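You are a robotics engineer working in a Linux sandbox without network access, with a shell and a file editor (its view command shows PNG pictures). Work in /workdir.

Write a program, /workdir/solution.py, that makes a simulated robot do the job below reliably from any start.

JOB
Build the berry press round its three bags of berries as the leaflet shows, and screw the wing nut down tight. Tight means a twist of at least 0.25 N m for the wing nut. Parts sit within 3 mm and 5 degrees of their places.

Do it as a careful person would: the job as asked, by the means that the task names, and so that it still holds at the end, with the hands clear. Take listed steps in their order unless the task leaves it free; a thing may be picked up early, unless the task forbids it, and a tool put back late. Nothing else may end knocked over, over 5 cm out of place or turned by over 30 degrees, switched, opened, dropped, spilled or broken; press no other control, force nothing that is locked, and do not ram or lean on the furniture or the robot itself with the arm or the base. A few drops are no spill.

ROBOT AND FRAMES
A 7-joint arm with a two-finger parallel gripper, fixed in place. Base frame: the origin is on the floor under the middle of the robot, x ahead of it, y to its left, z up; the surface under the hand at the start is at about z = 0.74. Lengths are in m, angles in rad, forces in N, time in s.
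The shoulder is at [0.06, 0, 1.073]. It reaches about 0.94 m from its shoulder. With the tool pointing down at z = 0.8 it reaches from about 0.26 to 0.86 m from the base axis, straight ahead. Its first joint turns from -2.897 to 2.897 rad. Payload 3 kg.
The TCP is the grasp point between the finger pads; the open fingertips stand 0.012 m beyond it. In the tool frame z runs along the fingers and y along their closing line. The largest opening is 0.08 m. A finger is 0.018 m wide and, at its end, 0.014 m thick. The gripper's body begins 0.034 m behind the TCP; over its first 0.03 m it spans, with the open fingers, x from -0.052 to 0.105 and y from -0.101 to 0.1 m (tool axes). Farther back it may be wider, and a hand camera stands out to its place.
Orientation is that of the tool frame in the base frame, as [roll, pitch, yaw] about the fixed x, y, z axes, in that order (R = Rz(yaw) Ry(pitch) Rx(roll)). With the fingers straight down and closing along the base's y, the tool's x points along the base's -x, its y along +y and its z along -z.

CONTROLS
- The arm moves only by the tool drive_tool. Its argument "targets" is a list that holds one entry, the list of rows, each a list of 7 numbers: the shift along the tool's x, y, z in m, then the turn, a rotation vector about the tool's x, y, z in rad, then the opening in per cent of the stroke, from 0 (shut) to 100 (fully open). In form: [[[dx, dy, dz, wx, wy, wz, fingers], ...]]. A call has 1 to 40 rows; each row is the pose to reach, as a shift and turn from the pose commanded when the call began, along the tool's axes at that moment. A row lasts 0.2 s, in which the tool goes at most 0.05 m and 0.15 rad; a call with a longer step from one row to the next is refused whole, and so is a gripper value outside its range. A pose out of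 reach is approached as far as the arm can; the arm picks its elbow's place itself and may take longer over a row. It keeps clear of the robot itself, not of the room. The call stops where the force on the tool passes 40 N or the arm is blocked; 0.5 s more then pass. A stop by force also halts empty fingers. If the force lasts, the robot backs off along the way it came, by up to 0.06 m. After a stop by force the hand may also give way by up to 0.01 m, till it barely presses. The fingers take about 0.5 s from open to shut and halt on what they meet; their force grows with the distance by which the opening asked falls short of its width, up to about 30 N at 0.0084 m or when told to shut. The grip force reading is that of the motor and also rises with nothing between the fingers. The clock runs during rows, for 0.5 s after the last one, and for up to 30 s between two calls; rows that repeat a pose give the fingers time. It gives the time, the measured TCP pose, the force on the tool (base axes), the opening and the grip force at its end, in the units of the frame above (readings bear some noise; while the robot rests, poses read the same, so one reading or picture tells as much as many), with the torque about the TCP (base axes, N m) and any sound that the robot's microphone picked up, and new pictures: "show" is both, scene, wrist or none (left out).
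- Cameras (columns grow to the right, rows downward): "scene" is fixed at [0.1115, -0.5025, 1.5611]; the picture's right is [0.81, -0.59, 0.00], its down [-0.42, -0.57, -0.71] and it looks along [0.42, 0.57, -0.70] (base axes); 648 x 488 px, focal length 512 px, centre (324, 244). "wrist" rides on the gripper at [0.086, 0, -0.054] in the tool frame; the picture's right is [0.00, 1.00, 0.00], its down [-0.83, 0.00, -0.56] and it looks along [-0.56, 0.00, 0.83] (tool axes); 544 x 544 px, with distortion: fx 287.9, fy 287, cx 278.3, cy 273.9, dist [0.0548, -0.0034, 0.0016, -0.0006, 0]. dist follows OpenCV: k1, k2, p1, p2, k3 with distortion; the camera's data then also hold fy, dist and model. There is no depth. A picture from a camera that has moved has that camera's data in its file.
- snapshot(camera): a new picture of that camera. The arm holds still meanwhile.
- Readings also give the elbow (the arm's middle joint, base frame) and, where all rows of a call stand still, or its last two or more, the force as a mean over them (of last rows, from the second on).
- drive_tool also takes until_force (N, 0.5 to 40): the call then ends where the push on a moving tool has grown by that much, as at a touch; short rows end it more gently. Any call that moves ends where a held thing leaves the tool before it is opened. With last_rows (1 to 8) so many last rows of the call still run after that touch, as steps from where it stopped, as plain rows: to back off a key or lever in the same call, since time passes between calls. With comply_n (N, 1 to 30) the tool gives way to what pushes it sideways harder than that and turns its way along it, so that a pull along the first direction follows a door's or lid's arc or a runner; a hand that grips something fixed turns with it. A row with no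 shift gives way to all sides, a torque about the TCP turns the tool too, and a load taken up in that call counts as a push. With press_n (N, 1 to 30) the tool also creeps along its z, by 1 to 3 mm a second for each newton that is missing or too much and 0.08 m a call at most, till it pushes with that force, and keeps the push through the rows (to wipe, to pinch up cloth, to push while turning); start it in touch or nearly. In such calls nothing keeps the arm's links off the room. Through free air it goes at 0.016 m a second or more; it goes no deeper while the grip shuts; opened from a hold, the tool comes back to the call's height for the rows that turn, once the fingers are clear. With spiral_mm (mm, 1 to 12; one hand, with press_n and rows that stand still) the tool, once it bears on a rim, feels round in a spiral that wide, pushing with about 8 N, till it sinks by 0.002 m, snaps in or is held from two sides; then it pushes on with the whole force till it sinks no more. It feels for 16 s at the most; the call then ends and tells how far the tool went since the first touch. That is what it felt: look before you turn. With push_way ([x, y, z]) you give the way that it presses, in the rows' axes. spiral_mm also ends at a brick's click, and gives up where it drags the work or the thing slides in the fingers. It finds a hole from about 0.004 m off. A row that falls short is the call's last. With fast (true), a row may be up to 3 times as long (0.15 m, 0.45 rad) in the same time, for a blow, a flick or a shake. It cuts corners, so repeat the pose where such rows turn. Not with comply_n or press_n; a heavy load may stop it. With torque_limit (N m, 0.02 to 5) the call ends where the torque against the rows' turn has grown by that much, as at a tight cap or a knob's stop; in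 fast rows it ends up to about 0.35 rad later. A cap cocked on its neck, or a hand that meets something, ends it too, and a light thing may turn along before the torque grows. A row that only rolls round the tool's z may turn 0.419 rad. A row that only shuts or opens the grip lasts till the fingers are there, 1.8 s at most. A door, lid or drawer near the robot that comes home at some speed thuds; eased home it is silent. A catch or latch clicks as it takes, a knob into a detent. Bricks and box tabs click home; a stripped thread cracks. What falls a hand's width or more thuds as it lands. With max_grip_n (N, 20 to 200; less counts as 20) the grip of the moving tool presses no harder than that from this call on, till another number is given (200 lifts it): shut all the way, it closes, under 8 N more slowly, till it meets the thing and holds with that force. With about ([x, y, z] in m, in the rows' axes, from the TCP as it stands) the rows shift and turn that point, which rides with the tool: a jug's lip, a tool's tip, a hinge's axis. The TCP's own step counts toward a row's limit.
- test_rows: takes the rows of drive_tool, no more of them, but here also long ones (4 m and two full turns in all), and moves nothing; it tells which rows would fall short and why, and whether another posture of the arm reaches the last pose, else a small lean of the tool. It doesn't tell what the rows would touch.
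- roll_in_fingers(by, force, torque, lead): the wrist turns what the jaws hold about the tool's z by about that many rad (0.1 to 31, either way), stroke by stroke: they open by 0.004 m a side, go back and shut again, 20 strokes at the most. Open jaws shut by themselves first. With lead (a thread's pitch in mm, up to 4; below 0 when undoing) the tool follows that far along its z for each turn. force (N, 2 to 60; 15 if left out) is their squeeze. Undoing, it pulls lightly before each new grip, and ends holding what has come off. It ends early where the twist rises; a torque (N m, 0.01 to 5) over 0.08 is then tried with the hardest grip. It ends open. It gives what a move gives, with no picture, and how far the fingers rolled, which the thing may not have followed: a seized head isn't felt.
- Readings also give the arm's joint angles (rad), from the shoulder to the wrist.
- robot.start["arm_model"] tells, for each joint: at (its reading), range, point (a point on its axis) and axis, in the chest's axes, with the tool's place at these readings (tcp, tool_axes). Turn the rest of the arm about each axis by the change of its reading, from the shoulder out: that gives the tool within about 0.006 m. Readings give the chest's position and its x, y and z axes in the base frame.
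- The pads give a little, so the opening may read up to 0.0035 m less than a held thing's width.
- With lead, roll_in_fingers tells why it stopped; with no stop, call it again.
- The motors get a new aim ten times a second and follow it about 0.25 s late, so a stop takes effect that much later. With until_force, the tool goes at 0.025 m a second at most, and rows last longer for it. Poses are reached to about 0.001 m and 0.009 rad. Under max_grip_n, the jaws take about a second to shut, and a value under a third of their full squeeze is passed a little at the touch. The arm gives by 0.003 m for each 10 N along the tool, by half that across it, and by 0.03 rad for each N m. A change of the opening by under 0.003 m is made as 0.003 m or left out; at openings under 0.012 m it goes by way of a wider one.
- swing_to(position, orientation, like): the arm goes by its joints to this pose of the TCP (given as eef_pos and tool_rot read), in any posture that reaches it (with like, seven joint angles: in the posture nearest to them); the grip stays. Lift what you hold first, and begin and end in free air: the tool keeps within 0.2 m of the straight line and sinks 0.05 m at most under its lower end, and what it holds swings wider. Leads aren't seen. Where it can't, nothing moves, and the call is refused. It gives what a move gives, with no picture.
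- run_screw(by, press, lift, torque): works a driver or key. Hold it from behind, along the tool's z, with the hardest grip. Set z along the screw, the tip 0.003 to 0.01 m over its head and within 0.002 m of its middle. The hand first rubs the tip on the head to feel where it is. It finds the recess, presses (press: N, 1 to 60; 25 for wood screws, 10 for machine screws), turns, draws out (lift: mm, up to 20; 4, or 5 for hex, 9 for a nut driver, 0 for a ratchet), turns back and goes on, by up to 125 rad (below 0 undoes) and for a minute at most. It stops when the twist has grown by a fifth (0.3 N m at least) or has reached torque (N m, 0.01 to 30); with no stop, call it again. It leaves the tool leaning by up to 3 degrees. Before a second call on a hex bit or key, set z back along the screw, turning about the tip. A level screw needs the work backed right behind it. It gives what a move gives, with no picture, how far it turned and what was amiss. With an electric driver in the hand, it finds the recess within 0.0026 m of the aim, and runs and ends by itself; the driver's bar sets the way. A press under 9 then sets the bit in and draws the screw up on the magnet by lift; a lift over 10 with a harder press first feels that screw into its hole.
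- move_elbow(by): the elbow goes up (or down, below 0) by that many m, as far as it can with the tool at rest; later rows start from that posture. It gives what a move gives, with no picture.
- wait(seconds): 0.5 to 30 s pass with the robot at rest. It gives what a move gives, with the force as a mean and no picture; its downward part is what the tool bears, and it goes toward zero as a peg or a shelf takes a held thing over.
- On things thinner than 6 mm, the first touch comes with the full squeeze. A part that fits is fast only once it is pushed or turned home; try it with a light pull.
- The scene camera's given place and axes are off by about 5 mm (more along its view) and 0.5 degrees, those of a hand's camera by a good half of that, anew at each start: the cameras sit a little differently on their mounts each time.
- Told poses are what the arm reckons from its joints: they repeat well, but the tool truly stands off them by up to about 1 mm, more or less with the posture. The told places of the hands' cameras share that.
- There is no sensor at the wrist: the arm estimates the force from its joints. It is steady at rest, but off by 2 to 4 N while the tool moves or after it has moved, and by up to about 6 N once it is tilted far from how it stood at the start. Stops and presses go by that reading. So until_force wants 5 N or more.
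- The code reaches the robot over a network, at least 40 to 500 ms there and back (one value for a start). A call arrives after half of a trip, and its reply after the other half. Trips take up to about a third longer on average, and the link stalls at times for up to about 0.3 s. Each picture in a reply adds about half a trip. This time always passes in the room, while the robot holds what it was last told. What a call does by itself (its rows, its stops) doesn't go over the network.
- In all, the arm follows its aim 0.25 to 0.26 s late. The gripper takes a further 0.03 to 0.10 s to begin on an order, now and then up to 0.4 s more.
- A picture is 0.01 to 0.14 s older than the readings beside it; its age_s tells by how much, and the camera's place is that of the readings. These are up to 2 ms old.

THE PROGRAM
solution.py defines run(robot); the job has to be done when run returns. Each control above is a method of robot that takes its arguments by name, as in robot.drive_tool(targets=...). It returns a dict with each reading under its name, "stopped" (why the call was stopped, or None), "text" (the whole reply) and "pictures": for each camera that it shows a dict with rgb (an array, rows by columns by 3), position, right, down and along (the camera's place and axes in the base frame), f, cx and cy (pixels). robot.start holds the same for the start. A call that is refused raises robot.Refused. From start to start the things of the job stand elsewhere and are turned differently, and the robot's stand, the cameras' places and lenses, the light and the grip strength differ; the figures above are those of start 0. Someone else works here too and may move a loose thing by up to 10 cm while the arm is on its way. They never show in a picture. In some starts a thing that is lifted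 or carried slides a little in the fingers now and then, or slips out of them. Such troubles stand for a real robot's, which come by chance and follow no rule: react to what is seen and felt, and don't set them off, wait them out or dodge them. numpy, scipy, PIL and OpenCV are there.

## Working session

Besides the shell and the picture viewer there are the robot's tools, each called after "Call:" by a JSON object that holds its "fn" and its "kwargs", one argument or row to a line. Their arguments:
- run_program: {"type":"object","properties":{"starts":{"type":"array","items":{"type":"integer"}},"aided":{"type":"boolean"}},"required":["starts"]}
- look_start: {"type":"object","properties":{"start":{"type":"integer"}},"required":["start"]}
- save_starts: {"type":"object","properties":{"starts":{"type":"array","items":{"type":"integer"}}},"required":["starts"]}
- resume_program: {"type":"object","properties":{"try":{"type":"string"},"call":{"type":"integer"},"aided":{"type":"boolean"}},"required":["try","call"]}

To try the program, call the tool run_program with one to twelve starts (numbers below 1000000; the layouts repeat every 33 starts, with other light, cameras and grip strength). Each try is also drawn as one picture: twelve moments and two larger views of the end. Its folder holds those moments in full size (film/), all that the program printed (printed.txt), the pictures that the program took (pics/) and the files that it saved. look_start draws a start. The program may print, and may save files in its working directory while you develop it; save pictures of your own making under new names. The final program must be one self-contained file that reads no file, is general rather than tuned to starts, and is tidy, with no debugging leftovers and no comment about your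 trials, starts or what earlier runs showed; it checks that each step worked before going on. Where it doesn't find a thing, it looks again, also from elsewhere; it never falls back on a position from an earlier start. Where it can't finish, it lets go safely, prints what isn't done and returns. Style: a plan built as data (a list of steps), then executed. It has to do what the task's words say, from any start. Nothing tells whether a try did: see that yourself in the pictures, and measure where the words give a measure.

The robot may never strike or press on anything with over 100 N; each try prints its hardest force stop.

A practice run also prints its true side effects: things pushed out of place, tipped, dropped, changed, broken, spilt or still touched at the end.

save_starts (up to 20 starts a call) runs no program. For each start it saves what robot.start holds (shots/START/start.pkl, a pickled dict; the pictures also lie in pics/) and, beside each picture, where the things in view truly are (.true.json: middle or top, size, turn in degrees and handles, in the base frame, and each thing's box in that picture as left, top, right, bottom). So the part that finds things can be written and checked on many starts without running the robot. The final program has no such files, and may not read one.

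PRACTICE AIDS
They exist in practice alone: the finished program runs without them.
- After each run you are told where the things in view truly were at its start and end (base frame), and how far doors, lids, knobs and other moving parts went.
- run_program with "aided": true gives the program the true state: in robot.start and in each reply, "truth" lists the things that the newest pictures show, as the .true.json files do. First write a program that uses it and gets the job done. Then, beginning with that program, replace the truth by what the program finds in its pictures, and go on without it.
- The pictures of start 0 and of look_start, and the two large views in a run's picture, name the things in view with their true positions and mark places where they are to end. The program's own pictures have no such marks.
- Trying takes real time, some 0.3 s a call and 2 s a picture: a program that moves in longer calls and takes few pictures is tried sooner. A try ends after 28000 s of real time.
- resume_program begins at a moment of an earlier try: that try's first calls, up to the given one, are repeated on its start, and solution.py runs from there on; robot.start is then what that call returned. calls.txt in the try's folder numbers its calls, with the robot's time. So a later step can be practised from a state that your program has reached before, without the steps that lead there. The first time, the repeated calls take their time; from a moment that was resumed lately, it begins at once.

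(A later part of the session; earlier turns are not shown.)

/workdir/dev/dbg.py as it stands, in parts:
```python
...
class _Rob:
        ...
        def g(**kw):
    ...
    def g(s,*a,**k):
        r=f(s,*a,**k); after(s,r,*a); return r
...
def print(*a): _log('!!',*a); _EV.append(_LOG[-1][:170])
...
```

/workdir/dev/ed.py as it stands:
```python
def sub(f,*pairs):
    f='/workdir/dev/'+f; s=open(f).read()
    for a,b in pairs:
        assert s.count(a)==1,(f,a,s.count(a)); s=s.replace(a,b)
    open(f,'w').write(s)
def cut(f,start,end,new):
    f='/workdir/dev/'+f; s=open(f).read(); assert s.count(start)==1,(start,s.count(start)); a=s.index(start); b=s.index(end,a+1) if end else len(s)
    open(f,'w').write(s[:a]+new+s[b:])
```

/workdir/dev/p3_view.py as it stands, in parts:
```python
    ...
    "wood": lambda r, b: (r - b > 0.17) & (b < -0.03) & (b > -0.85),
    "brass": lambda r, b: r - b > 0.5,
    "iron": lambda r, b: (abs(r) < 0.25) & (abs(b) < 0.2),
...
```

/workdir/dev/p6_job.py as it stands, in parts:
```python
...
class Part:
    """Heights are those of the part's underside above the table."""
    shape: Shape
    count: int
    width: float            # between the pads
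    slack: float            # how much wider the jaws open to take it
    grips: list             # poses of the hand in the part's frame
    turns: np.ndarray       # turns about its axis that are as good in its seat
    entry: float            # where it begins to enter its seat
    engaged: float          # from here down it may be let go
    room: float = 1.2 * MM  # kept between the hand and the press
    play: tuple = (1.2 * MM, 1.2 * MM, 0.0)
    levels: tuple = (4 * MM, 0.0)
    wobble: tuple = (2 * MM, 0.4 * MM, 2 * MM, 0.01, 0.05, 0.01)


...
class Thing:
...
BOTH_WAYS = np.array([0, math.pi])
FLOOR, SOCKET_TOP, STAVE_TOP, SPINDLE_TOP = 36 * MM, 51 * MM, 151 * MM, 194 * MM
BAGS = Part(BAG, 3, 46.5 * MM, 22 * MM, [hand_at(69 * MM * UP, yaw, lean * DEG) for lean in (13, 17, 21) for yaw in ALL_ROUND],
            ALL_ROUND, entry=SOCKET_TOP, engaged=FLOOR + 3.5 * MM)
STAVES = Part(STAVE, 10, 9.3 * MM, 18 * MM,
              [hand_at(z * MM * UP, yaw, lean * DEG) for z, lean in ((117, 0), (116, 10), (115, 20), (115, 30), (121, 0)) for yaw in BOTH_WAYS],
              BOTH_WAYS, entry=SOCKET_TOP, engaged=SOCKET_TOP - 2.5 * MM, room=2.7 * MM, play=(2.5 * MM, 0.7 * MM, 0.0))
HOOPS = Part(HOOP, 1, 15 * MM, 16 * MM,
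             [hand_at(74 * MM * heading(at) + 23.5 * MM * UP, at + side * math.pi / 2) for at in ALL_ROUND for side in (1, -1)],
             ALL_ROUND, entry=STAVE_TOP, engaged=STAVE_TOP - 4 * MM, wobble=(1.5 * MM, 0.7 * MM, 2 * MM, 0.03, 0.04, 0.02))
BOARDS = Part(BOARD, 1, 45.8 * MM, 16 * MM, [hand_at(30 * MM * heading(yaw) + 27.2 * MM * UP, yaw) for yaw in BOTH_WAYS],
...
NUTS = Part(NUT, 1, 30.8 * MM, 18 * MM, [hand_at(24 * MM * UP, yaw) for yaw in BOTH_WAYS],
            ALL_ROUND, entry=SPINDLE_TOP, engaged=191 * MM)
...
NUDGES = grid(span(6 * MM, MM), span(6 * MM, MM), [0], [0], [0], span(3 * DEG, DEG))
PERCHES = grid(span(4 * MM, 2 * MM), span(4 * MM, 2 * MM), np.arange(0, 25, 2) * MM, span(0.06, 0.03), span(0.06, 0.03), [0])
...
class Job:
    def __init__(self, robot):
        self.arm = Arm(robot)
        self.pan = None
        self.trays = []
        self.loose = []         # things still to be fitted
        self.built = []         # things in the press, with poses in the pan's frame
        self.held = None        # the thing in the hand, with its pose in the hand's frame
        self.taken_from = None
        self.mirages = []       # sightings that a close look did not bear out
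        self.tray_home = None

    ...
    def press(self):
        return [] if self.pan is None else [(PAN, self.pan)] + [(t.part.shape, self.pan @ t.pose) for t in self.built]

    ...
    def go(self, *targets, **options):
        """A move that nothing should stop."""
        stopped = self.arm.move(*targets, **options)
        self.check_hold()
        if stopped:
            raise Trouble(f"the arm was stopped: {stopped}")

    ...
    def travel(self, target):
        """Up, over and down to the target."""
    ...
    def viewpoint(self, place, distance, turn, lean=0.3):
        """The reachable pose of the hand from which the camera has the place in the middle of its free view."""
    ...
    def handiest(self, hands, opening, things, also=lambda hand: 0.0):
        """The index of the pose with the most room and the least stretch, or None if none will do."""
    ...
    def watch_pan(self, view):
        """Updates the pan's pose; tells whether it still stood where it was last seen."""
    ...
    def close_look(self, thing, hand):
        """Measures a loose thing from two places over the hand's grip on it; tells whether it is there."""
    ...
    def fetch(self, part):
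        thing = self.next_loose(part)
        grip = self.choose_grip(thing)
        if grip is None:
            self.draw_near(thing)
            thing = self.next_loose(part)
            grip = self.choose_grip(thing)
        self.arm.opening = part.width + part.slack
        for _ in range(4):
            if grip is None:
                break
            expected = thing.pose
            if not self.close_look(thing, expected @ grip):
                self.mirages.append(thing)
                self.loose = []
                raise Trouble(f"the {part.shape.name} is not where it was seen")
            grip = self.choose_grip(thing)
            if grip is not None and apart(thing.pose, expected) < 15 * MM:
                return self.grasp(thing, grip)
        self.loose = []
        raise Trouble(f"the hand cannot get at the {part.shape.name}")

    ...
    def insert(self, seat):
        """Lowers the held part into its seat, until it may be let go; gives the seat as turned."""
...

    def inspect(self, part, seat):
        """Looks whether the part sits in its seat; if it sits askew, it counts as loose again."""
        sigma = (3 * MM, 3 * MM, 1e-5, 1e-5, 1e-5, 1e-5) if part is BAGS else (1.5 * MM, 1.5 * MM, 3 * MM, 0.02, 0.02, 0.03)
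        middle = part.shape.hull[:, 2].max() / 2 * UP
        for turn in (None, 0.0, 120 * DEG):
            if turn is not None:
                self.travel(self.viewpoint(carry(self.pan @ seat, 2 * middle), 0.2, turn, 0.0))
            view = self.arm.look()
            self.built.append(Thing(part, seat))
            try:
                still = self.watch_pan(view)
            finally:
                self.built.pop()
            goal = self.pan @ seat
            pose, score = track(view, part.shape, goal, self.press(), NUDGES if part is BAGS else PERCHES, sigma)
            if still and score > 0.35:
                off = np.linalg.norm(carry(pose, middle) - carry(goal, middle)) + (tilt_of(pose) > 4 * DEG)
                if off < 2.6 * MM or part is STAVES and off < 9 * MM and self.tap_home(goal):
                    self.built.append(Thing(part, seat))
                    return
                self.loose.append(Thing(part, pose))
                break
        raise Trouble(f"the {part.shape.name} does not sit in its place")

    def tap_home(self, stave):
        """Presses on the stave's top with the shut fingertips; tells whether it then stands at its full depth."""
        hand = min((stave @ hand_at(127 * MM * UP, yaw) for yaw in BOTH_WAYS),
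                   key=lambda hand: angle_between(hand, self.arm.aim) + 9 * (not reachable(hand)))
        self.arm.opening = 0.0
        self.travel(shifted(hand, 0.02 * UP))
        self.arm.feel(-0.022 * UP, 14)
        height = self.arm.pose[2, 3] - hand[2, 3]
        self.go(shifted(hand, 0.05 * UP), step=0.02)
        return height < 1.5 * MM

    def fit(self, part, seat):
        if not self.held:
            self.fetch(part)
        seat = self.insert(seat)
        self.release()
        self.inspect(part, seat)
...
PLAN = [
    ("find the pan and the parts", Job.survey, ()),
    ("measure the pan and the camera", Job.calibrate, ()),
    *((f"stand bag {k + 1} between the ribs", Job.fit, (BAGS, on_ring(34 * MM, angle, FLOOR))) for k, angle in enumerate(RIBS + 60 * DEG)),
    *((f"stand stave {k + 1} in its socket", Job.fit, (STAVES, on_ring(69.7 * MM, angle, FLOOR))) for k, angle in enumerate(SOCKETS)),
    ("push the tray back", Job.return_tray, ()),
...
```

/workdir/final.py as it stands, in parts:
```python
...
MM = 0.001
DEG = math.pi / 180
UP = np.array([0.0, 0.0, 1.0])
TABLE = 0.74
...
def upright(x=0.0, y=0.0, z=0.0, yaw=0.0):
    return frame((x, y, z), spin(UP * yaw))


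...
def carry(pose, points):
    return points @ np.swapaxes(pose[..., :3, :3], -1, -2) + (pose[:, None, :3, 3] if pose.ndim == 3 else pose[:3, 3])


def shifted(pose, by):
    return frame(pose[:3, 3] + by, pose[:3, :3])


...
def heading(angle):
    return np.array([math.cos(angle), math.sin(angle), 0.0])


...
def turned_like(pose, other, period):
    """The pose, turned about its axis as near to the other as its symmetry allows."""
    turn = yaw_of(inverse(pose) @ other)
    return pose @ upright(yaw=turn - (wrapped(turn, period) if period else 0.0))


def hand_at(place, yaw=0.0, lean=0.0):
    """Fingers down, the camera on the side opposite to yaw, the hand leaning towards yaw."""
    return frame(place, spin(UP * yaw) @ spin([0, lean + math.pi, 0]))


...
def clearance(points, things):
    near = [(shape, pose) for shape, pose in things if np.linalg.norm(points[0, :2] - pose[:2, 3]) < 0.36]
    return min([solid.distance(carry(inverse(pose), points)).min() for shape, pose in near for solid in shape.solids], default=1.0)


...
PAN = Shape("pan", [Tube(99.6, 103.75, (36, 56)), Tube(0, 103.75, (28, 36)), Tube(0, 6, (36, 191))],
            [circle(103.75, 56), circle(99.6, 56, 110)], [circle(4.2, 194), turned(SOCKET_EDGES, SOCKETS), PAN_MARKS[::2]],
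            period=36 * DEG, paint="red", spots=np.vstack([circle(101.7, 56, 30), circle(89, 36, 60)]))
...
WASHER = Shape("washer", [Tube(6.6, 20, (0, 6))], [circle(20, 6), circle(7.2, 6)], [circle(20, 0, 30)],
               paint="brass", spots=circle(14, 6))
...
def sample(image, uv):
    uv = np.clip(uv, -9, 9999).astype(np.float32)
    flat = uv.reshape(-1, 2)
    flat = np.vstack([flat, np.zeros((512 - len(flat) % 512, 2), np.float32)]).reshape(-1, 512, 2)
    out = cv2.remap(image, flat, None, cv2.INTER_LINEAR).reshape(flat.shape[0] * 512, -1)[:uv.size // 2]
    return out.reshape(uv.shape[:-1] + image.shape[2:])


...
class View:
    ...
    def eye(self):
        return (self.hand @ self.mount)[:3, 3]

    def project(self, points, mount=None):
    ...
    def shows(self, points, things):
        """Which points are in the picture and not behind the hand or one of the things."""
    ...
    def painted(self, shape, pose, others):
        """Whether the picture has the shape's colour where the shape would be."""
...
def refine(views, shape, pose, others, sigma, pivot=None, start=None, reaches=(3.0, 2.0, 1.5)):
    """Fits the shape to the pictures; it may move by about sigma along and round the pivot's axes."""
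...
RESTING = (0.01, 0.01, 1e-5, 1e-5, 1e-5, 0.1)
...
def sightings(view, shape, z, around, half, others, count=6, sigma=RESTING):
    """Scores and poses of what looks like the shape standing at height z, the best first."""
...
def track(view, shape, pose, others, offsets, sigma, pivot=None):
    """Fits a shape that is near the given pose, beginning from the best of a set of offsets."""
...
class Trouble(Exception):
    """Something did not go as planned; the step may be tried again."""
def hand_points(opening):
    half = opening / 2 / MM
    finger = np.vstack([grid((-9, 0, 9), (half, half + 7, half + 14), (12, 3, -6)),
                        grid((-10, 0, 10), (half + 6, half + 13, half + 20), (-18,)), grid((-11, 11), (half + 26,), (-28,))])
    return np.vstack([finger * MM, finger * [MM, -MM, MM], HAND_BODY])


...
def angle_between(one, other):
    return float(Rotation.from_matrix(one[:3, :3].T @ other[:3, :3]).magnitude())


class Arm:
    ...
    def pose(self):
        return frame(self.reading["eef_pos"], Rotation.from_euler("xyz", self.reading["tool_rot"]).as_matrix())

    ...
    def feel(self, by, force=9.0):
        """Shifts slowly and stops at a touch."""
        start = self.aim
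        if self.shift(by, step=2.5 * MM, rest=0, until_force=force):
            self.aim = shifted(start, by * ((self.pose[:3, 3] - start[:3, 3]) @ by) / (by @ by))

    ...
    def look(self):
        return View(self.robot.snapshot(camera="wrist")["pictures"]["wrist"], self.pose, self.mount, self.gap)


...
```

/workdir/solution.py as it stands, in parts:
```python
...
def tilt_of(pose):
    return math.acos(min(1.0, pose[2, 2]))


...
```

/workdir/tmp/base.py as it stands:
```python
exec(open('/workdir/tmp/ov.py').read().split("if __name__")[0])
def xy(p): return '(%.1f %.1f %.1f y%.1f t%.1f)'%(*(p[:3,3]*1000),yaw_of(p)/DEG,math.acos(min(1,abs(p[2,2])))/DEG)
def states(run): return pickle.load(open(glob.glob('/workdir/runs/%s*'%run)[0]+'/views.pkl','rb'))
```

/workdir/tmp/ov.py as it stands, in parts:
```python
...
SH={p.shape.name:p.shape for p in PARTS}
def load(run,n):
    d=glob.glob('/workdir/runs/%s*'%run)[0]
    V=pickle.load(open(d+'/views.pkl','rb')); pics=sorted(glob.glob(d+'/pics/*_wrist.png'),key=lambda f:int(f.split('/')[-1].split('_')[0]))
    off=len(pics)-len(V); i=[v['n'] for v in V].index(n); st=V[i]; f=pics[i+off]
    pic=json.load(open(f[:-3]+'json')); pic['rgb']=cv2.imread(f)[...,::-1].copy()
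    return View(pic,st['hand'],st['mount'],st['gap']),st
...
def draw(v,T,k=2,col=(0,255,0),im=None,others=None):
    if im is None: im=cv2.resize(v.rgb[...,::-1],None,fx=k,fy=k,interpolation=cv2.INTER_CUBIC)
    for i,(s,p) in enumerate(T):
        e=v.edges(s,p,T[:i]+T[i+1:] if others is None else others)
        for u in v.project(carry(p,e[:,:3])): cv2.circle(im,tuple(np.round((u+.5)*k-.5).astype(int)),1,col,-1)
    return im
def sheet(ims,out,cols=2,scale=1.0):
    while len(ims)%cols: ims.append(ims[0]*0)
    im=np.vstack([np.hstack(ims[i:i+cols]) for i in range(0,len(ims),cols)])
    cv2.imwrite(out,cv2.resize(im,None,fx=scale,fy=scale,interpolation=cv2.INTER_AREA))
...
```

View /workdir/tmp/o.png

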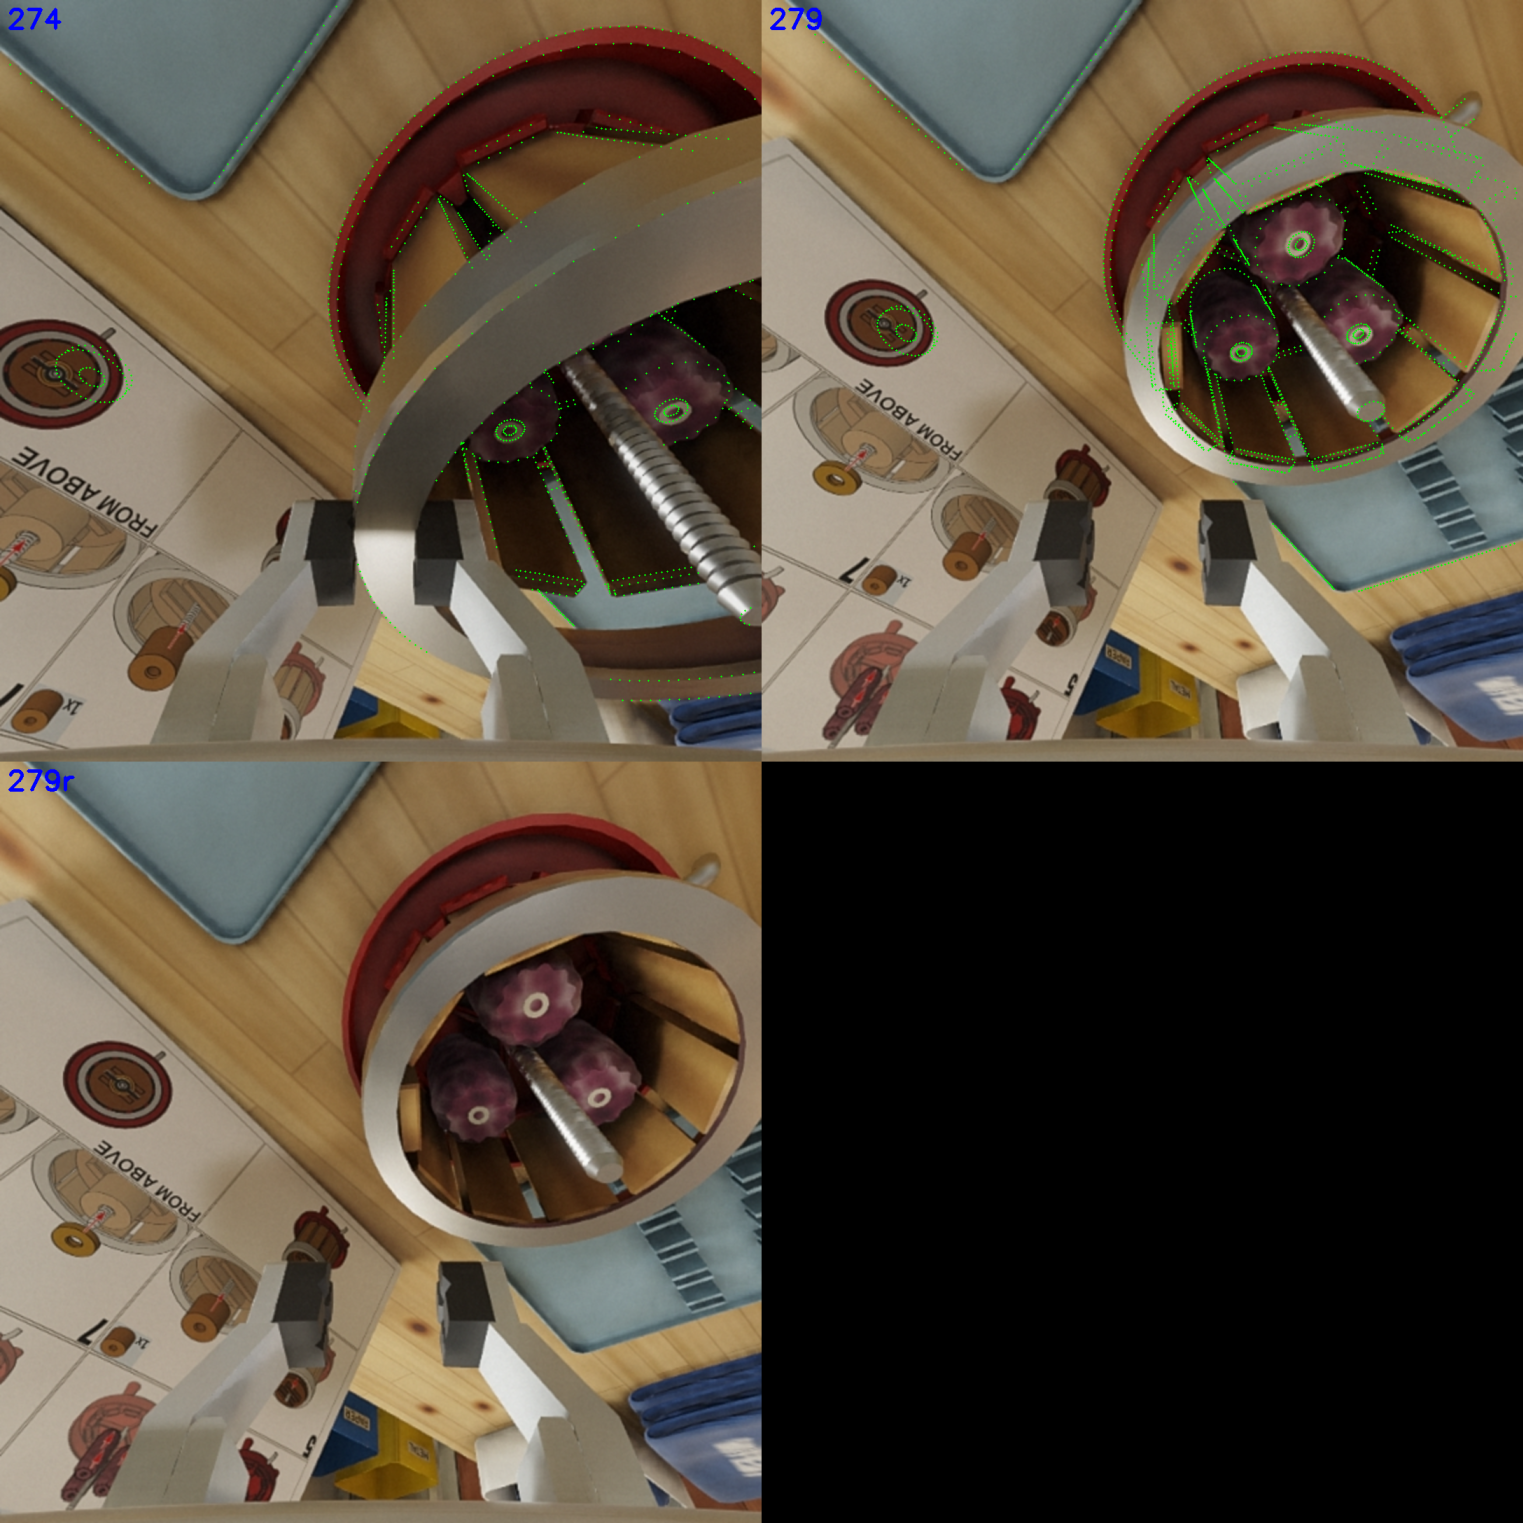

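```bash
cd /workdir && cat > tmp/w1.py <<'E'
exec(open('/workdir/tmp/base.py').read())
ims=[]
for run,ns in (('027_start32',(2,4,6,317,319,321)),('027_start21',(2,4,6,307,309,311))):
    for n in ns:
        v,st=load(run,n)
        P=[(PAN,st['pan'])] if st['pan'] is not None else []
        for lv in (12,4):
            f=sightings(v,WASHER,TABLE+lv*MM,v.eye,0.3,P,6)
            print(run,n,lv,[('%.2f'%s,xy(p)[:13]) for s,p in f[:4]])
        if n>100: ims.append(draw(v,[],k=1))
sheet(ims,'tmp/o.png',3)
E
python tmp/w1.py
```

```text
027_start32 2 12 [('0.39', '(627.5 199.3 '), ('0.38', '(596.4 351.8 '), ('0.38', '(604.1 366.4 '), ('0.37', '(581.9 589.5 ')]
027_start32 2 4 [('0.39', '(627.0 194.3 '), ('0.38', '(595.8 350.2 '), ('0.36', '(604.9 364.5 '), ('0.35', '(605.5 301.3 ')]
027_start32 4 12 [('0.43', '(366.1 28.7 7'), ('0.35', '(405.3 31.9 7'), ('0.35', '(548.6 212.8 '), ('0.34', '(469.3 -100.9')]
027_start32 4 4 [('0.45', '(361.3 26.9 7'), ('0.36', '(401.0 29.8 7'), ('0.36', '(546.7 215.0 '), ('0.35', '(466.4 -104.8')]
027_start32 6 12 [('0.67', '(865.7 43.7 7'), ('0.49', '(366.0 13.9 7'), ('0.41', '(406.2 20.3 7'), ('0.39', '(592.7 96.0 7')]
027_start32 6 4 [('0.65', '(868.1 49.5 7'), ('0.49', '(361.5 18.9 7'), ('0.41', '(401.7 24.5 7'), ('0.39', '(591.9 101.5 ')]
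027_start32 317 12 [('0.32', '(596.6 299.1 '), ('0.29', '(845.0 224.8 '), ('0.29', '(606.2 298.8 '), ('0.27', '(609.9 625.0 ')]
027_start32 317 4 [('0.36', '(878.2 202.3 '), ('0.35', '(849.6 220.6 '), ('0.30', '(606.4 296.4 '), ('0.27', '(594.6 299.5 ')]
027_start32 319 12 [('0.45', '(364.9 25.7 7'), ('0.35', '(404.7 30.6 7'), ('0.25', '(564.0 297.7 '), ('0.19', '(770.2 -102.9')]
027_start32 319 4 [('0.46', '(360.0 23.6 7'), ('0.36', '(400.5 29.2 7'), ('0.24', '(561.9 301.5 '), ('0.19', '(772.6 -108.2')]
027_start32 321 12 [('0.65', '(859.3 42.3 7'), ('0.44', '(364.3 9.7 75'), ('0.39', '(404.2 19.2 7'), ('0.37', '(855.2 -103.5')]
027_start32 321 4 [('0.66', '(864.2 47.0 7'), ('0.46', '(359.1 14.0 7'), ('0.40', '(399.8 23.4 7'), ('0.36', '(859.6 -102.0')]
027_start21 2 12 [('0.47', '(595.4 577.7 '), ('0.40', '(591.6 409.9 '), ('0.40', '(587.9 356.3 '), ('0.39', '(583.1 346.2 ')]
027_start21 2 4 [('0.47', '(594.9 580.4 '), ('0.44', '(591.4 409.0 '), ('0.39', '(585.5 354.5 '), ('0.39', '(582.5 344.4 ')]
027_start21 4 12 [('0.46', '(369.1 29.6 7'), ('0.41', '(698.9 403.4 '), ('0.39', '(689.4 393.4 '), ('0.38', '(407.9 36.0 7')]
027_start21 4 4 [('0.47', '(364.2 27.0 7'), ('0.42', '(700.3 408.9 '), ('0.40', '(403.3 34.2 7'), ('0.30', '(687.6 400.0 ')]
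027_start21 6 12 [('0.59', '(842.3 70.6 7'), ('0.49', '(833.9 58.6 7'), ('0.47', '(371.0 11.0 7'), ('0.41', '(410.7 17.2 7')]
027_start21 6 4 [('0.60', '(846.7 75.8 7'), ('0.46', '(366.2 14.7 7'), ('0.42', '(406.4 21.5 7'), ('0.36', '(624.0 -294.9')]
027_start21 307 12 [('0.28', '(852.7 236.2 '), ('0.26', '(821.7 262.9 '), ('0.25', '(824.9 254.9 '), ('0.22', '(863.2 229.2 ')]
027_start21 307 4 [('0.32', '(565.6 625.0 '), ('0.26', '(856.1 231.7 '), ('0.25', '(864.5 240.2 '), ('0.23', '(651.4 617.7 ')]
027_start21 309 12 [('0.45', '(364.2 24.4 7'), ('0.40', '(826.3 248.3 '), ('0.38', '(403.8 30.7 7'), ('0.33', '(827.5 279.4 ')]
027_start21 309 4 [('0.48', '(359.4 23.5 7'), ('0.40', '(399.4 29.1 7'), ('0.40', '(829.8 250.7 '), ('0.38', '(828.6 262.4 ')]
027_start21 311 12 [('0.58', '(843.5 72.4 7'), ('0.50', '(834.3 61.2 7'), ('0.48', '(834.2 67.0 7'), ('0.46', '(364.6 10.4 7')]
027_start21 311 4 [('0.61', '(849.7 77.0 7'), ('0.47', '(359.8 14.3 7'), ('0.42', '(399.6 21.8 7'), ('0.34', '(856.9 -103.1')]
```

View /workdir/tmp/o.png

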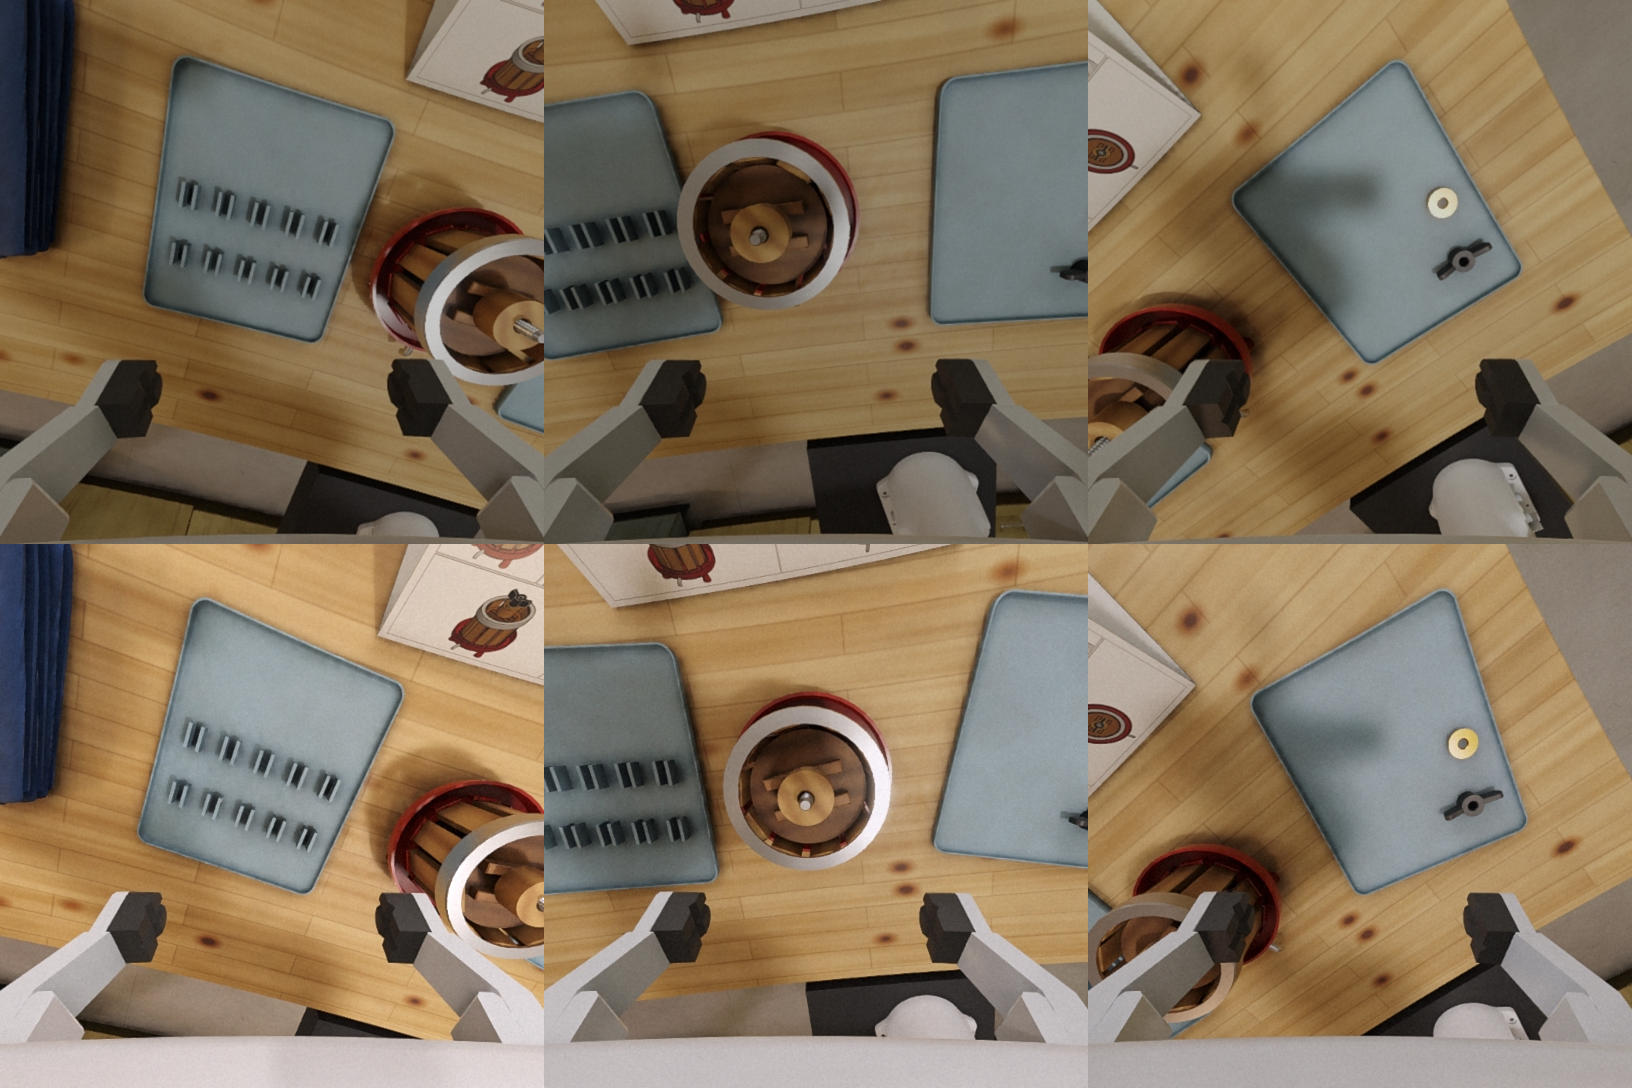

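```bash
cd /workdir && cat > tmp/w2.py <<'E'
exec(open('/workdir/tmp/base.py').read())
import re,os
from multiprocessing import Pool
def one(d):
    run=os.path.basename(d); log=open(d+'/log.txt').read(); out=[]
    V=states(run)
    for name in ('washer','nut','block','board'):
        m=re.findall(r'close True %s \(([-\d.]+) ([-\d.]+) ([-\d.]+) y([-\d.]+)'%name,log)
        if not m: continue
        x,y,z,yaw=map(float,m[0]); pose=upright(x*MM,y*MM,z*MM,yaw*DEG); sh=SH[name]
        for st in V:
            if any(n==name for n,_ in st['built']+st['held']): break
            if st['hand'][2,3]<1.0 and np.linalg.norm(st['hand'][:2,3]-pose[:2,3])>0.1: continue
            v,_=load(run,st['n'])
            sp=carry(pose,sh.spots+0.2*MM*UP); ok=v.shows(sp,[(sh,pose)]+([(PAN,st['pan'])] if st['pan'] is not None else [])+[(SH[n],st['hand']@p) for n,p in st['held']])
            if ok.mean()<0.7 or np.linalg.norm(v.eye[:2]-pose[:2,3])>0.3: continue
            p2,s=refine([v],sh,pose,[],RESTING)
            if s<0.45: continue
            R,G,B=sample(v.tone,v.project(carry(p2,sh.spots+0.2*MM*UP)[ok])).T
            out.append((name,run,st['n'],s,np.median(R-G),np.median(B-G),np.median(np.exp(G)-20),v.painted(sh,p2,[])))
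    return out
if __name__=='__main__':
    ds=sorted(glob.glob('/workdir/runs/02[127]_*'))
    R=sum(Pool(8).map(one,ds),[])
    pickle.dump(R,open('tmp/w2.pkl','wb'))
    for name in ('washer','nut','block','board'):
        A=np.array([r[3:] for r in R if r[0]==name],float)
        print(name,len(A),'painted',A[:,4].mean()); print(np.round(np.percentile(np.c_[A[:,:4],A[:,1]-A[:,2]],[0,2,10,50,90,98,100],axis=0),2))
    for r in R:
        if not r[-1]: print(r[:3],np.round(r[3:7],2))
E
nproc; time python tmp/w2.py
```

```text
2
washer 129 painted 0.8837209302325582
[[ 4.7000e-01 -1.0000e-02 -1.1100e+00  6.0520e+01 -0.0000e+00]
 [ 7.8000e-01 -1.0000e-02 -1.1100e+00  6.7610e+01  0.0000e+00]
 [ 8.5000e-01  0.0000e+00 -1.0900e+00  7.9680e+01  1.3000e-01]
 [ 9.1000e-01  2.2000e-01 -1.0200e+00  1.4370e+02  1.2500e+00]
 [ 9.6000e-01  3.5000e-01 -1.2000e-01  2.4914e+02  1.4100e+00]
 [ 9.7000e-01  4.0000e-01 -1.0000e-02  2.5461e+02  1.4600e+00]
 [ 9.7000e-01  4.1000e-01  0.0000e+00  2.5495e+02  1.4700e+00]]
nut 117 painted 1.0
[[ 4.6000e-01 -2.0000e-02 -1.3000e-01  3.2840e+01 -2.0000e-02]
 [ 6.2000e-01 -1.0000e-02 -1.0000e-01  3.5300e+01  3.0000e-02]
 [ 6.9000e-01  3.0000e-02 -8.0000e-02  3.9540e+01  7.0000e-02]
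 [ 7.5000e-01  6.0000e-02 -6.0000e-02  7.2740e+01  1.1000e-01]
 [ 8.2000e-01  1.0000e-01 -4.0000e-02  1.1358e+02  1.8000e-01]
 [ 8.6000e-01  1.3000e-01 -2.0000e-02  1.3270e+02  2.2000e-01]
 [ 8.7000e-01  1.4000e-01  1.0000e-02  1.3928e+02  2.3000e-01]]
block 81 painted 1.0
[[ 5.7000e-01  1.1000e-01 -5.6000e-01  5.6200e+01  3.1000e-01]
 [ 8.1000e-01  1.4000e-01 -5.5000e-01  6.6960e+01  4.5000e-01]
 [ 8.4000e-01  1.9000e-01 -5.2000e-01  9.5500e+01  5.6000e-01]
 [ 8.9000e-01  2.3000e-01 -4.3000e-01  1.4366e+02  6.7000e-01]
 [ 9.2000e-01  3.2000e-01 -3.7000e-01  1.7385e+02  8.4000e-01]
 [ 9.3000e-01  3.5000e-01 -3.1000e-01  1.9786e+02  8.8000e-01]
 [ 9.4000e-01  3.8000e-01 -2.0000e-01  2.0690e+02  9.3000e-01]]
board 163 painted 1.0
[[  0.56   0.2   -0.46  56.94   0.54]
 [  0.74   0.24  -0.44  64.78   0.56]
 [  0.82   0.25  -0.41  85.45   0.58]
 [  0.86   0.3   -0.37 106.72   0.67]
 [  0.9    0.36  -0.32 129.74   0.76]
 [  0.92   0.4   -0.3  150.06   0.83]
 [  0.93   0.42  -0.3  154.56   0.85]]
('washer', '021_start5', 2) [ 9.4000e-01  8.0000e-02 -3.6000e-01  2.0676e+02]
('washer', '021_start5', 45) [ 9.5000e-01  7.0000e-02 -3.4000e-01  2.0595e+02]
('washer', '021_start5', 233) [ 9.40e-01  7.00e-02 -3.50e-01  2.19e+02]
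('washer', '021_start5', 272) [ 9.50e-01  8.00e-02 -3.50e-01  2.23e+02]
('washer', '021_start5', 297) [ 9.4000e-01  8.0000e-02 -3.7000e-01  2.1972e+02]
('washer', '021_start5', 315) [ 9.5000e-01  7.0000e-02 -3.6000e-01  2.1691e+02]
('washer', '022_start11', 6) [ 7.80e-01  8.00e-02 -3.40e-01  2.22e+02]
('washer', '022_start20', 29) [ 9.7000e-01  0.0000e+00 -1.3000e-01  2.5373e+02]
('washer', '022_start20', 306) [ 9.7000e-01  0.0000e+00 -1.3000e-01  2.5394e+02]
('washer', '027_start21', 6) [ 9.4000e-01  7.0000e-02 -2.5000e-01  2.3704e+02]
('washer', '027_start21', 311) [ 9.4000e-01  1.0000e-01 -3.1000e-01  1.9847e+02]
('washer', '027_start21', 313) [ 9.4000e-01  9.0000e-02 -3.1000e-01  2.1179e+02]
('washer', '027_start21', 323) [ 9.4000e-01  9.0000e-02 -3.3000e-01  2.2967e+02]
('washer', '027_start21', 325) [ 9.4000e-01  8.0000e-02 -3.1000e-01  2.3415e+02]
('washer', '027_start21', 335) [ 9.4000e-01  1.0000e-01 -3.2000e-01  1.9902e+02]
real	1m23.710s
user	2m14.908s
sys	0m30.312s
```

```bash
cd /workdir && cat dev/ed.py dev/res.py dev/mk.sh tmp/x1.py tmp/sum.py; sed -n 270,283p dev/p6_job.py
```

```text
def sub(f,*pairs):
    f='/workdir/dev/'+f; s=open(f).read()
    for a,b in pairs:
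        assert s.count(a)==1,(f,a,s.count(a)); s=s.replace(a,b)
    open(f,'w').write(s)
def cut(f,start,end,new):
    f='/workdir/dev/'+f; s=open(f).read(); assert s.count(start)==1,(start,s.count(start)); a=s.index(start); b=s.index(end,a+1) if end else len(s)
    open(f,'w').write(s[:a]+new+s[b:])
# usage: res.py run view_n step_prefix  -> solution.py resumes with the state saved at that view
import sys,pickle,glob,subprocess
subprocess.run(['/workdir/dev/mk.sh'])
d=glob.glob('/workdir/runs/%s*'%sys.argv[1])[0]; n=int(sys.argv[2])
V=pickle.load(open(d+'/views.pkl','rb')); st=[v for v in V if v['n']<=n][-1]; st.pop('truth',None)
s=open('/workdir/solution.py').read().replace('_RESUME=None','_RESUME=%r'%pickle.dumps((st,sys.argv[3],n)))
open('/workdir/solution.py','w').write(s); print(d,'state of view',st['n'],'held',[h[0] for h in st['held']],'built',len(st['built']),'loose',len(st['loose']))
#!/bin/sh
cd /workdir; cat dev/p[1-9]_*.py > final.py
if [ "$1" = final ]; then cp final.py solution.py; else cat final.py dev/dbg.py > solution.py; fi
python -c "import solution" && python -m pyflakes final.py 2>/dev/null; rm -rf __pycache__

def _drop(job,part,h,side):
    job.fetch(part)
    a=job.arm; a.shift(h*UP,step=0.045,rest=0)
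    if side: a.shift(np.array([0,-side,0.0]),step=0.02,rest=0)
    a.jaws(part.width+0.02); job.held=None
    a.robot.wait(seconds=1.0)
def _photos(job):
    job.arm.opening=FULLY_OPEN
    job.look_from(job.viewpoint(np.array([0.6,0.42,TABLE]),0.45,160*DEG))
    T=job.arm.robot.truth; _log('truth',T)
    import re
    for t in T:
        m=t['centre']
        if ('stave' in t['name'] and m[2]<0.797) or ('bag' in t['name'] and m[2]<0.78):
            _print(t)
            for turn in (0,90*DEG): job.look_from(job.viewpoint(np.array(m),0.21,turn,0.0)); _print(_N[0])
PLAN[2:]=[('d1',_drop,(BAGS,0.09,0.01)),('d2',_drop,(STAVES,0.03,0)),('d3',_drop,(STAVES,0.07,0)),('d4',_drop,(STAVES,0.11,0.012)),('d5',_drop,(STAVES,0.11,0.03)),('ph',_photos,())]
import sys,glob,re
for d in sorted(glob.glob('/workdir/runs/%s_*'%sys.argv[1]),key=lambda d:int(d.split('start')[-1])):
    L=open(d+'/log.txt').read().split('\n'); A=open(d+'/all.txt').read().split('\n')
    j3=[abs(float(m.group(1))) for a in A for m in [re.search(r' J\[[^,]*, [^,]*, ([^,]*),',a)] if m]
    j7=[float(m.group(1)) for a in A for m in [re.search(r' J\[.*, ([^,]*)\]',a)] if m]
    print(d.split('/')[-1],'j3max %.2f j7 %.2f..%.2f'%(max(j3),min(j7),max(j7)),'short',sum('SHORT' in a for a in A),'swing',sum('swing_to' in a for a in A),'taps',sum(' tap ' in l for l in L),'ins',sum('  in (' in l for l in L),'held',sum('  held (' in l for l in L),'stock',sum('] stock' in l for l in L))
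    for l in L:
        if 'left the tool' in l or 'passed its limit' in l: print('   ',re.sub(r' F \[.*gap',' gap',l)[:130])
        if score > 0.5:
            still, self.pan = apart(pose, self.pan) < 3 * MM, pose
            return still
        self.find_pan()
        return False

    def find_pan(self):
        for turn, distance in ((0.0, 0.42), (90 * DEG, 0.42), (170 * DEG, 0.48)):
            pan = self.pan_among([self.look_from(self.viewpoint(self.pan[:3, 3], distance, turn, 0.0))])
            if pan is not None:
                self.pan = pan
                return
        raise Trouble("the pan is not to be seen")
```

```bash
cd /workdir && python - <<'E'
import sys; sys.path.insert(0,'dev')
from ed import *
sub('p3_view.py',('"brass": lambda r, b: r - b > 0.5,','"brass": lambda r, b: (r < 0.5) & (b < -0.06),'))
cut('p6_job.py','    def inspect(self','    def tap_home','''    def inspect(self, part, seat):
        """Looks whether the part sits in its seat, and mends small faults; if it sits askew, it counts as loose again."""
        sigma = (3 * MM, 3 * MM, 1e-5, 1e-5, 1e-5, 1e-5) if part is BAGS else (1.5 * MM, 1.5 * MM, 3 * MM, 0.02, 0.02, 0.03)
        middle = part.shape.hull[:, 2].max() / 2 * UP
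        askew = []
        for turn in (None, 0.0, 120 * DEG, 0.0, 120 * DEG):
            if turn is not None:
                self.travel(self.viewpoint(carry(self.pan @ seat, 2 * middle), 0.22, turn, 0.0))
            view = self.arm.look()
            self.built.append(Thing(part, seat))
            try:
                still = self.watch_pan(view)
            finally:
                self.built.pop()
            goal = self.pan @ seat
            pose, score = track(view, part.shape, goal, self.press(), NUDGES if part is BAGS else PERCHES, sigma)
            if not still or score < 0.35:
                continue
            off = carry(pose, middle) - carry(goal, middle)
            miss = np.linalg.norm(off) if angle_between(turned_like(pose, goal, part.shape.period), goal) < 4.5 * DEG else math.inf
            if miss < part.tolerance or part is STAVES and miss < 9 * MM and self.tap_home(goal):
                self.built.append(Thing(part, seat))
                return
            if part is HOOPS and miss < 9 * MM and abs(off[2]) < 2 * MM:
                self.centre_hoop(goal, off * [1, 1, 0])
                continue
            askew.append(Thing(part, pose))
            if len(askew) == 2:
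                break
        self.loose += askew[-1:]
        raise Trouble(f"the {part.shape.name} does not sit in its place")

    def centre_hoop(self, goal, off):
        """Pushes the hoop back to the middle from outside, with the shut fingertips."""
        angle = math.atan2(off[1], off[0])
        hands = [hand_at(goal[:3, 3] + 89.6 * MM * heading(angle) + 25 * MM * UP, angle + turn) for turn in BOTH_WAYS]
        best = self.handiest(hands, 0.0, self.press())
        if best is not None:
            back = off + 6 * MM * heading(angle)
            self.arm.opening = 0.0
            self.travel(shifted(hands[best], back))
            self.arm.feel(hands[best][:3, 3] - self.arm.pose[:3, 3], 8)
            self.go(shifted(self.arm.aim, back), shifted(self.arm.aim, back + 0.06 * UP), step=0.02)

''')
sub('p6_job.py',
("    play: tuple = (1.2","    tolerance: float = 2.6 * MM\n    play: tuple = (1.2"),
("ALL_ROUND, entry=STAVE_TOP, engaged=STAVE_TOP - 4 * MM, wobble=","ALL_ROUND, entry=STAVE_TOP, engaged=STAVE_TOP - 4 * MM, tolerance=2.1 * MM,\n             wobble="),
("""            if not self.close_look(thing, expected @ grip):
                self.mirages.append(thing)
                self.loose = []
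""","""            if not self.close_look(thing, expected @ grip):
                self.write_off(thing)
"""),
("""        self.loose = []
        raise Trouble(f"the hand cannot get at the {part.shape.name}")
""","""        self.write_off(thing)
        raise Trouble(f"the hand cannot get at the {part.shape.name}")

    def write_off(self, thing):
        \"\"\"Gives up a sighting, so that the table is looked over again without it.\"\"\"
        self.mirages.append(thing)
        self.loose = []
"""),
)
E
dev/mk.sh; cat > tmp/g1.py <<'E'
exec(open('/workdir/tmp/base.py').read())
pan=upright(0.58,0.15,TABLE,math.pi)
built=[]
for name,act,args in PLAN:
    if act in (Job.fit,Job.start_nut):
        part,seat=args
        T=[(PAN,pan)]+built
        r=[(clearance(carry(pan@seat@g,hand_points(part.width+part.slack)),T),g[2,3]) for g in part.grips]
        best={}
        for c,z in r: best[round(z*1000,1)]=max(best.get(round(z*1000,1),-9),round(c*1000,1))
        print(name,best)
        built.append((part.shape,pan@seat))
E
python tmp/g1.py
```

```text
stand bag 1 between the ribs {np.float64(69.0): np.float64(9.9)}
stand bag 2 between the ribs {np.float64(69.0): np.float64(9.9)}
stand bag 3 between the ribs {np.float64(69.0): np.float64(5.4)}
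stand stave 1 in its socket {np.float64(117.0): np.float64(-4.0), np.float64(116.0): np.float64(-2.9), np.float64(115.0): np.float64(-1.6), np.float64(121.0): np.float64(0.0)}
stand stave 2 in its socket {np.float64(117.0): np.float64(-4.0), np.float64(116.0): np.float64(-2.9), np.float64(115.0): np.float64(-1.6), np.float64(121.0): np.float64(0.0)}
stand stave 3 in its socket {np.float64(117.0): np.float64(-4.0), np.float64(116.0): np.float64(-2.9), np.float64(115.0): np.float64(-1.6), np.float64(121.0): np.float64(0.0)}
stand stave 4 in its socket {np.float64(117.0): np.float64(-4.0), np.float64(116.0): np.float64(-2.9), np.float64(115.0): np.float64(-1.6), np.float64(121.0): np.float64(0.0)}
stand stave 5 in its socket {np.float64(117.0): np.float64(-4.0), np.float64(116.0): np.float64(-2.9), np.float64(115.0): np.float64(-1.6), np.float64(121.0): np.float64(0.0)}
stand stave 6 in its socket {np.float64(117.0): np.float64(-4.0), np.float64(116.0): np.float64(-2.9), np.float64(115.0): np.float64(-1.6), np.float64(121.0): np.float64(0.0)}
stand stave 7 in its socket {np.float64(117.0): np.float64(-4.0), np.float64(116.0): np.float64(-2.9), np.float64(115.0): np.float64(-1.6), np.float64(121.0): np.float64(0.0)}
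stand stave 8 in its socket {np.float64(117.0): np.float64(-4.0), np.float64(116.0): np.float64(-2.9), np.float64(115.0): np.float64(-1.6), np.float64(121.0): np.float64(0.0)}
stand stave 9 in its socket {np.float64(117.0): np.float64(-4.0), np.float64(116.0): np.float64(-2.9), np.float64(115.0): np.float64(-1.6), np.float64(121.0): np.float64(0.0)}
stand stave 10 in its socket {np.float64(117.0): np.float64(-4.0), np.float64(116.0): np.float64(-2.9), np.float64(115.0): np.float64(-1.6), np.float64(121.0): np.float64(0.0)}
put the hoop over the staves {np.float64(23.5): np.float64(-0.0)}
lay the board on the bags {np.float64(27.2): np.float64(5.1)}
put the block on the board {np.float64(24.5): np.float64(9.5)}
put the washer on the block {np.float64(10.0): np.float64(2.7), np.float64(13.0): np.float64(2.9)}
start the wing nut on the spindle {np.float64(24.0): np.float64(12.8)}
```

```bash
cd /workdir && python - <<'E'
import sys; sys.path.insert(0,'dev')
from ed import *
sub('p6_job.py',("""            miss = np.linalg.norm(off) if angle_between(turned_like(pose, goal, part.shape.period), goal) < 4.5 * DEG else math.inf
""","""            skew = tilt_of(pose) if part is NUTS else angle_between(turned_like(pose, goal, part.shape.period), goal)
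            miss = np.linalg.norm(off) if skew < 4.5 * DEG else math.inf
"""))
E
python dev/res.py 027_start31 279 'x' && cat >> solution.py <<'E'
PLAN[:]=[('x',Job.inspect,(HOOPS,upright(z=0.1335)))]+PLAN[17:]
E
python -c "
import solution; print([p[0] for p in solution.PLAN])"
```

```text
/workdir/runs/027_start31 state of view 279 held [] built 13 loose 4
['x', 'lay the board on the bags', 'put the block on the board', 'put the washer on the block', 'start the wing nut on the spindle', 'screw the wing nut down tight']
```

Call:
{"fn": "resume_program", "kwargs": {
  "try": "027_start31",
  "call": 279
}}

```text
start 31: the program ran to its end; ended at 893 s after 233 calls; force stops 3, the hardest at 40 N; side effects: none; picture: runs/028_start31/film.png
truly, at the start (base frame, m): berry press pan middle [0.594, 0.152, 0.837], turned -91.0 degrees; muslin berry bag middle [0.704, 0.54, 0.783], turned -94.0 degrees; muslin berry bag middle [0.698, 0.451, 0.783], turned -94.0 degrees; muslin berry bag middle [0.691, 0.361, 0.783], turned -94.0 degrees; press stave middle [0.525, 0.563, 0.801], turned -94.0 degrees; press stave middle [0.522, 0.513, 0.801], turned -94.0 degrees; press stave middle [0.518, 0.463, 0.801], turned -94.0 degrees; press stave middle [0.515, 0.414, 0.801], turned -94.0 degrees; press stave middle [0.511, 0.364, 0.801], turned -94.0 degrees; press stave middle [0.61, 0.557, 0.801], turned -94.0 degrees; press stave middle [0.606, 0.507, 0.801], turned -94.0 degrees; press stave middle [0.603, 0.457, 0.801], turned -94.0 degrees; press stave middle [0.599, 0.408, 0.801], turned -94.0 degrees; press stave middle [0.596, 0.358, 0.801], turned -94.0 degrees; basket hoop middle [0.621, -0.095, 0.754], turned -87.0 degrees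; pressing board middle [0.46, -0.087, 0.758], turned -87.0 degrees
truly, at the end (base frame, m): berry press pan middle [0.594, 0.152, 0.837], turned -91.0 degrees; muslin berry bag middle [0.593, 0.121, 0.815], turned -34.0 degrees; muslin berry bag middle [0.592, 0.184, 0.815], turned -5.0 degrees; press stave middle [0.631, 0.218, 0.833], turned -109.0 degrees; press stave middle [0.679, 0.151, 0.833], turned -1.0 degrees; press stave middle [0.63, 0.085, 0.833], turned 107.0 degrees; press stave middle [0.552, 0.112, 0.833], turned -145.0 degrees; press stave middle [0.539, 0.153, 0.833], turned 179.0 degrees; press stave middle [0.553, 0.194, 0.833], turned 143.0 degrees; press stave middle [0.588, 0.218, 0.833], turned -72.0 degrees; press stave middle [0.666, 0.192, 0.833], turned -145.0 degrees; press stave middle [0.663, 0.112, 0.834], turned -37.0 degrees; press stave middle [0.586, 0.086, 0.833], turned -109.0 degrees; basket hoop middle [0.608, 0.152, 0.884], turned -86.0 degrees; pressing board middle [0.609, 0.153, 0.868], turned -91.0 degrees; pressing block middle [0.609, 0.152, 0.897], turned -87.0 degrees
[321 592s] !! put the washer on the block: the arm was stopped: stopped in row 12: the force on the tool passed its limit at 40 N (the readings are from after the stop); 
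[322 594s] !! put the washer on the block: the arm was stopped: stopped in row 6: the force on the tool passed its limit at 40 N (the readings are from after the stop); t
[325 598s] !! put the washer on the block: the arm was stopped: stopped in row 8: the force on the tool passed its limit at 40 N (the readings are from after the stop); t
[329 603s] !! put the washer on the block: the washer is not where it was seen
[512 893s] !! The press is built and the wing nut is tight.
cpu 14
```

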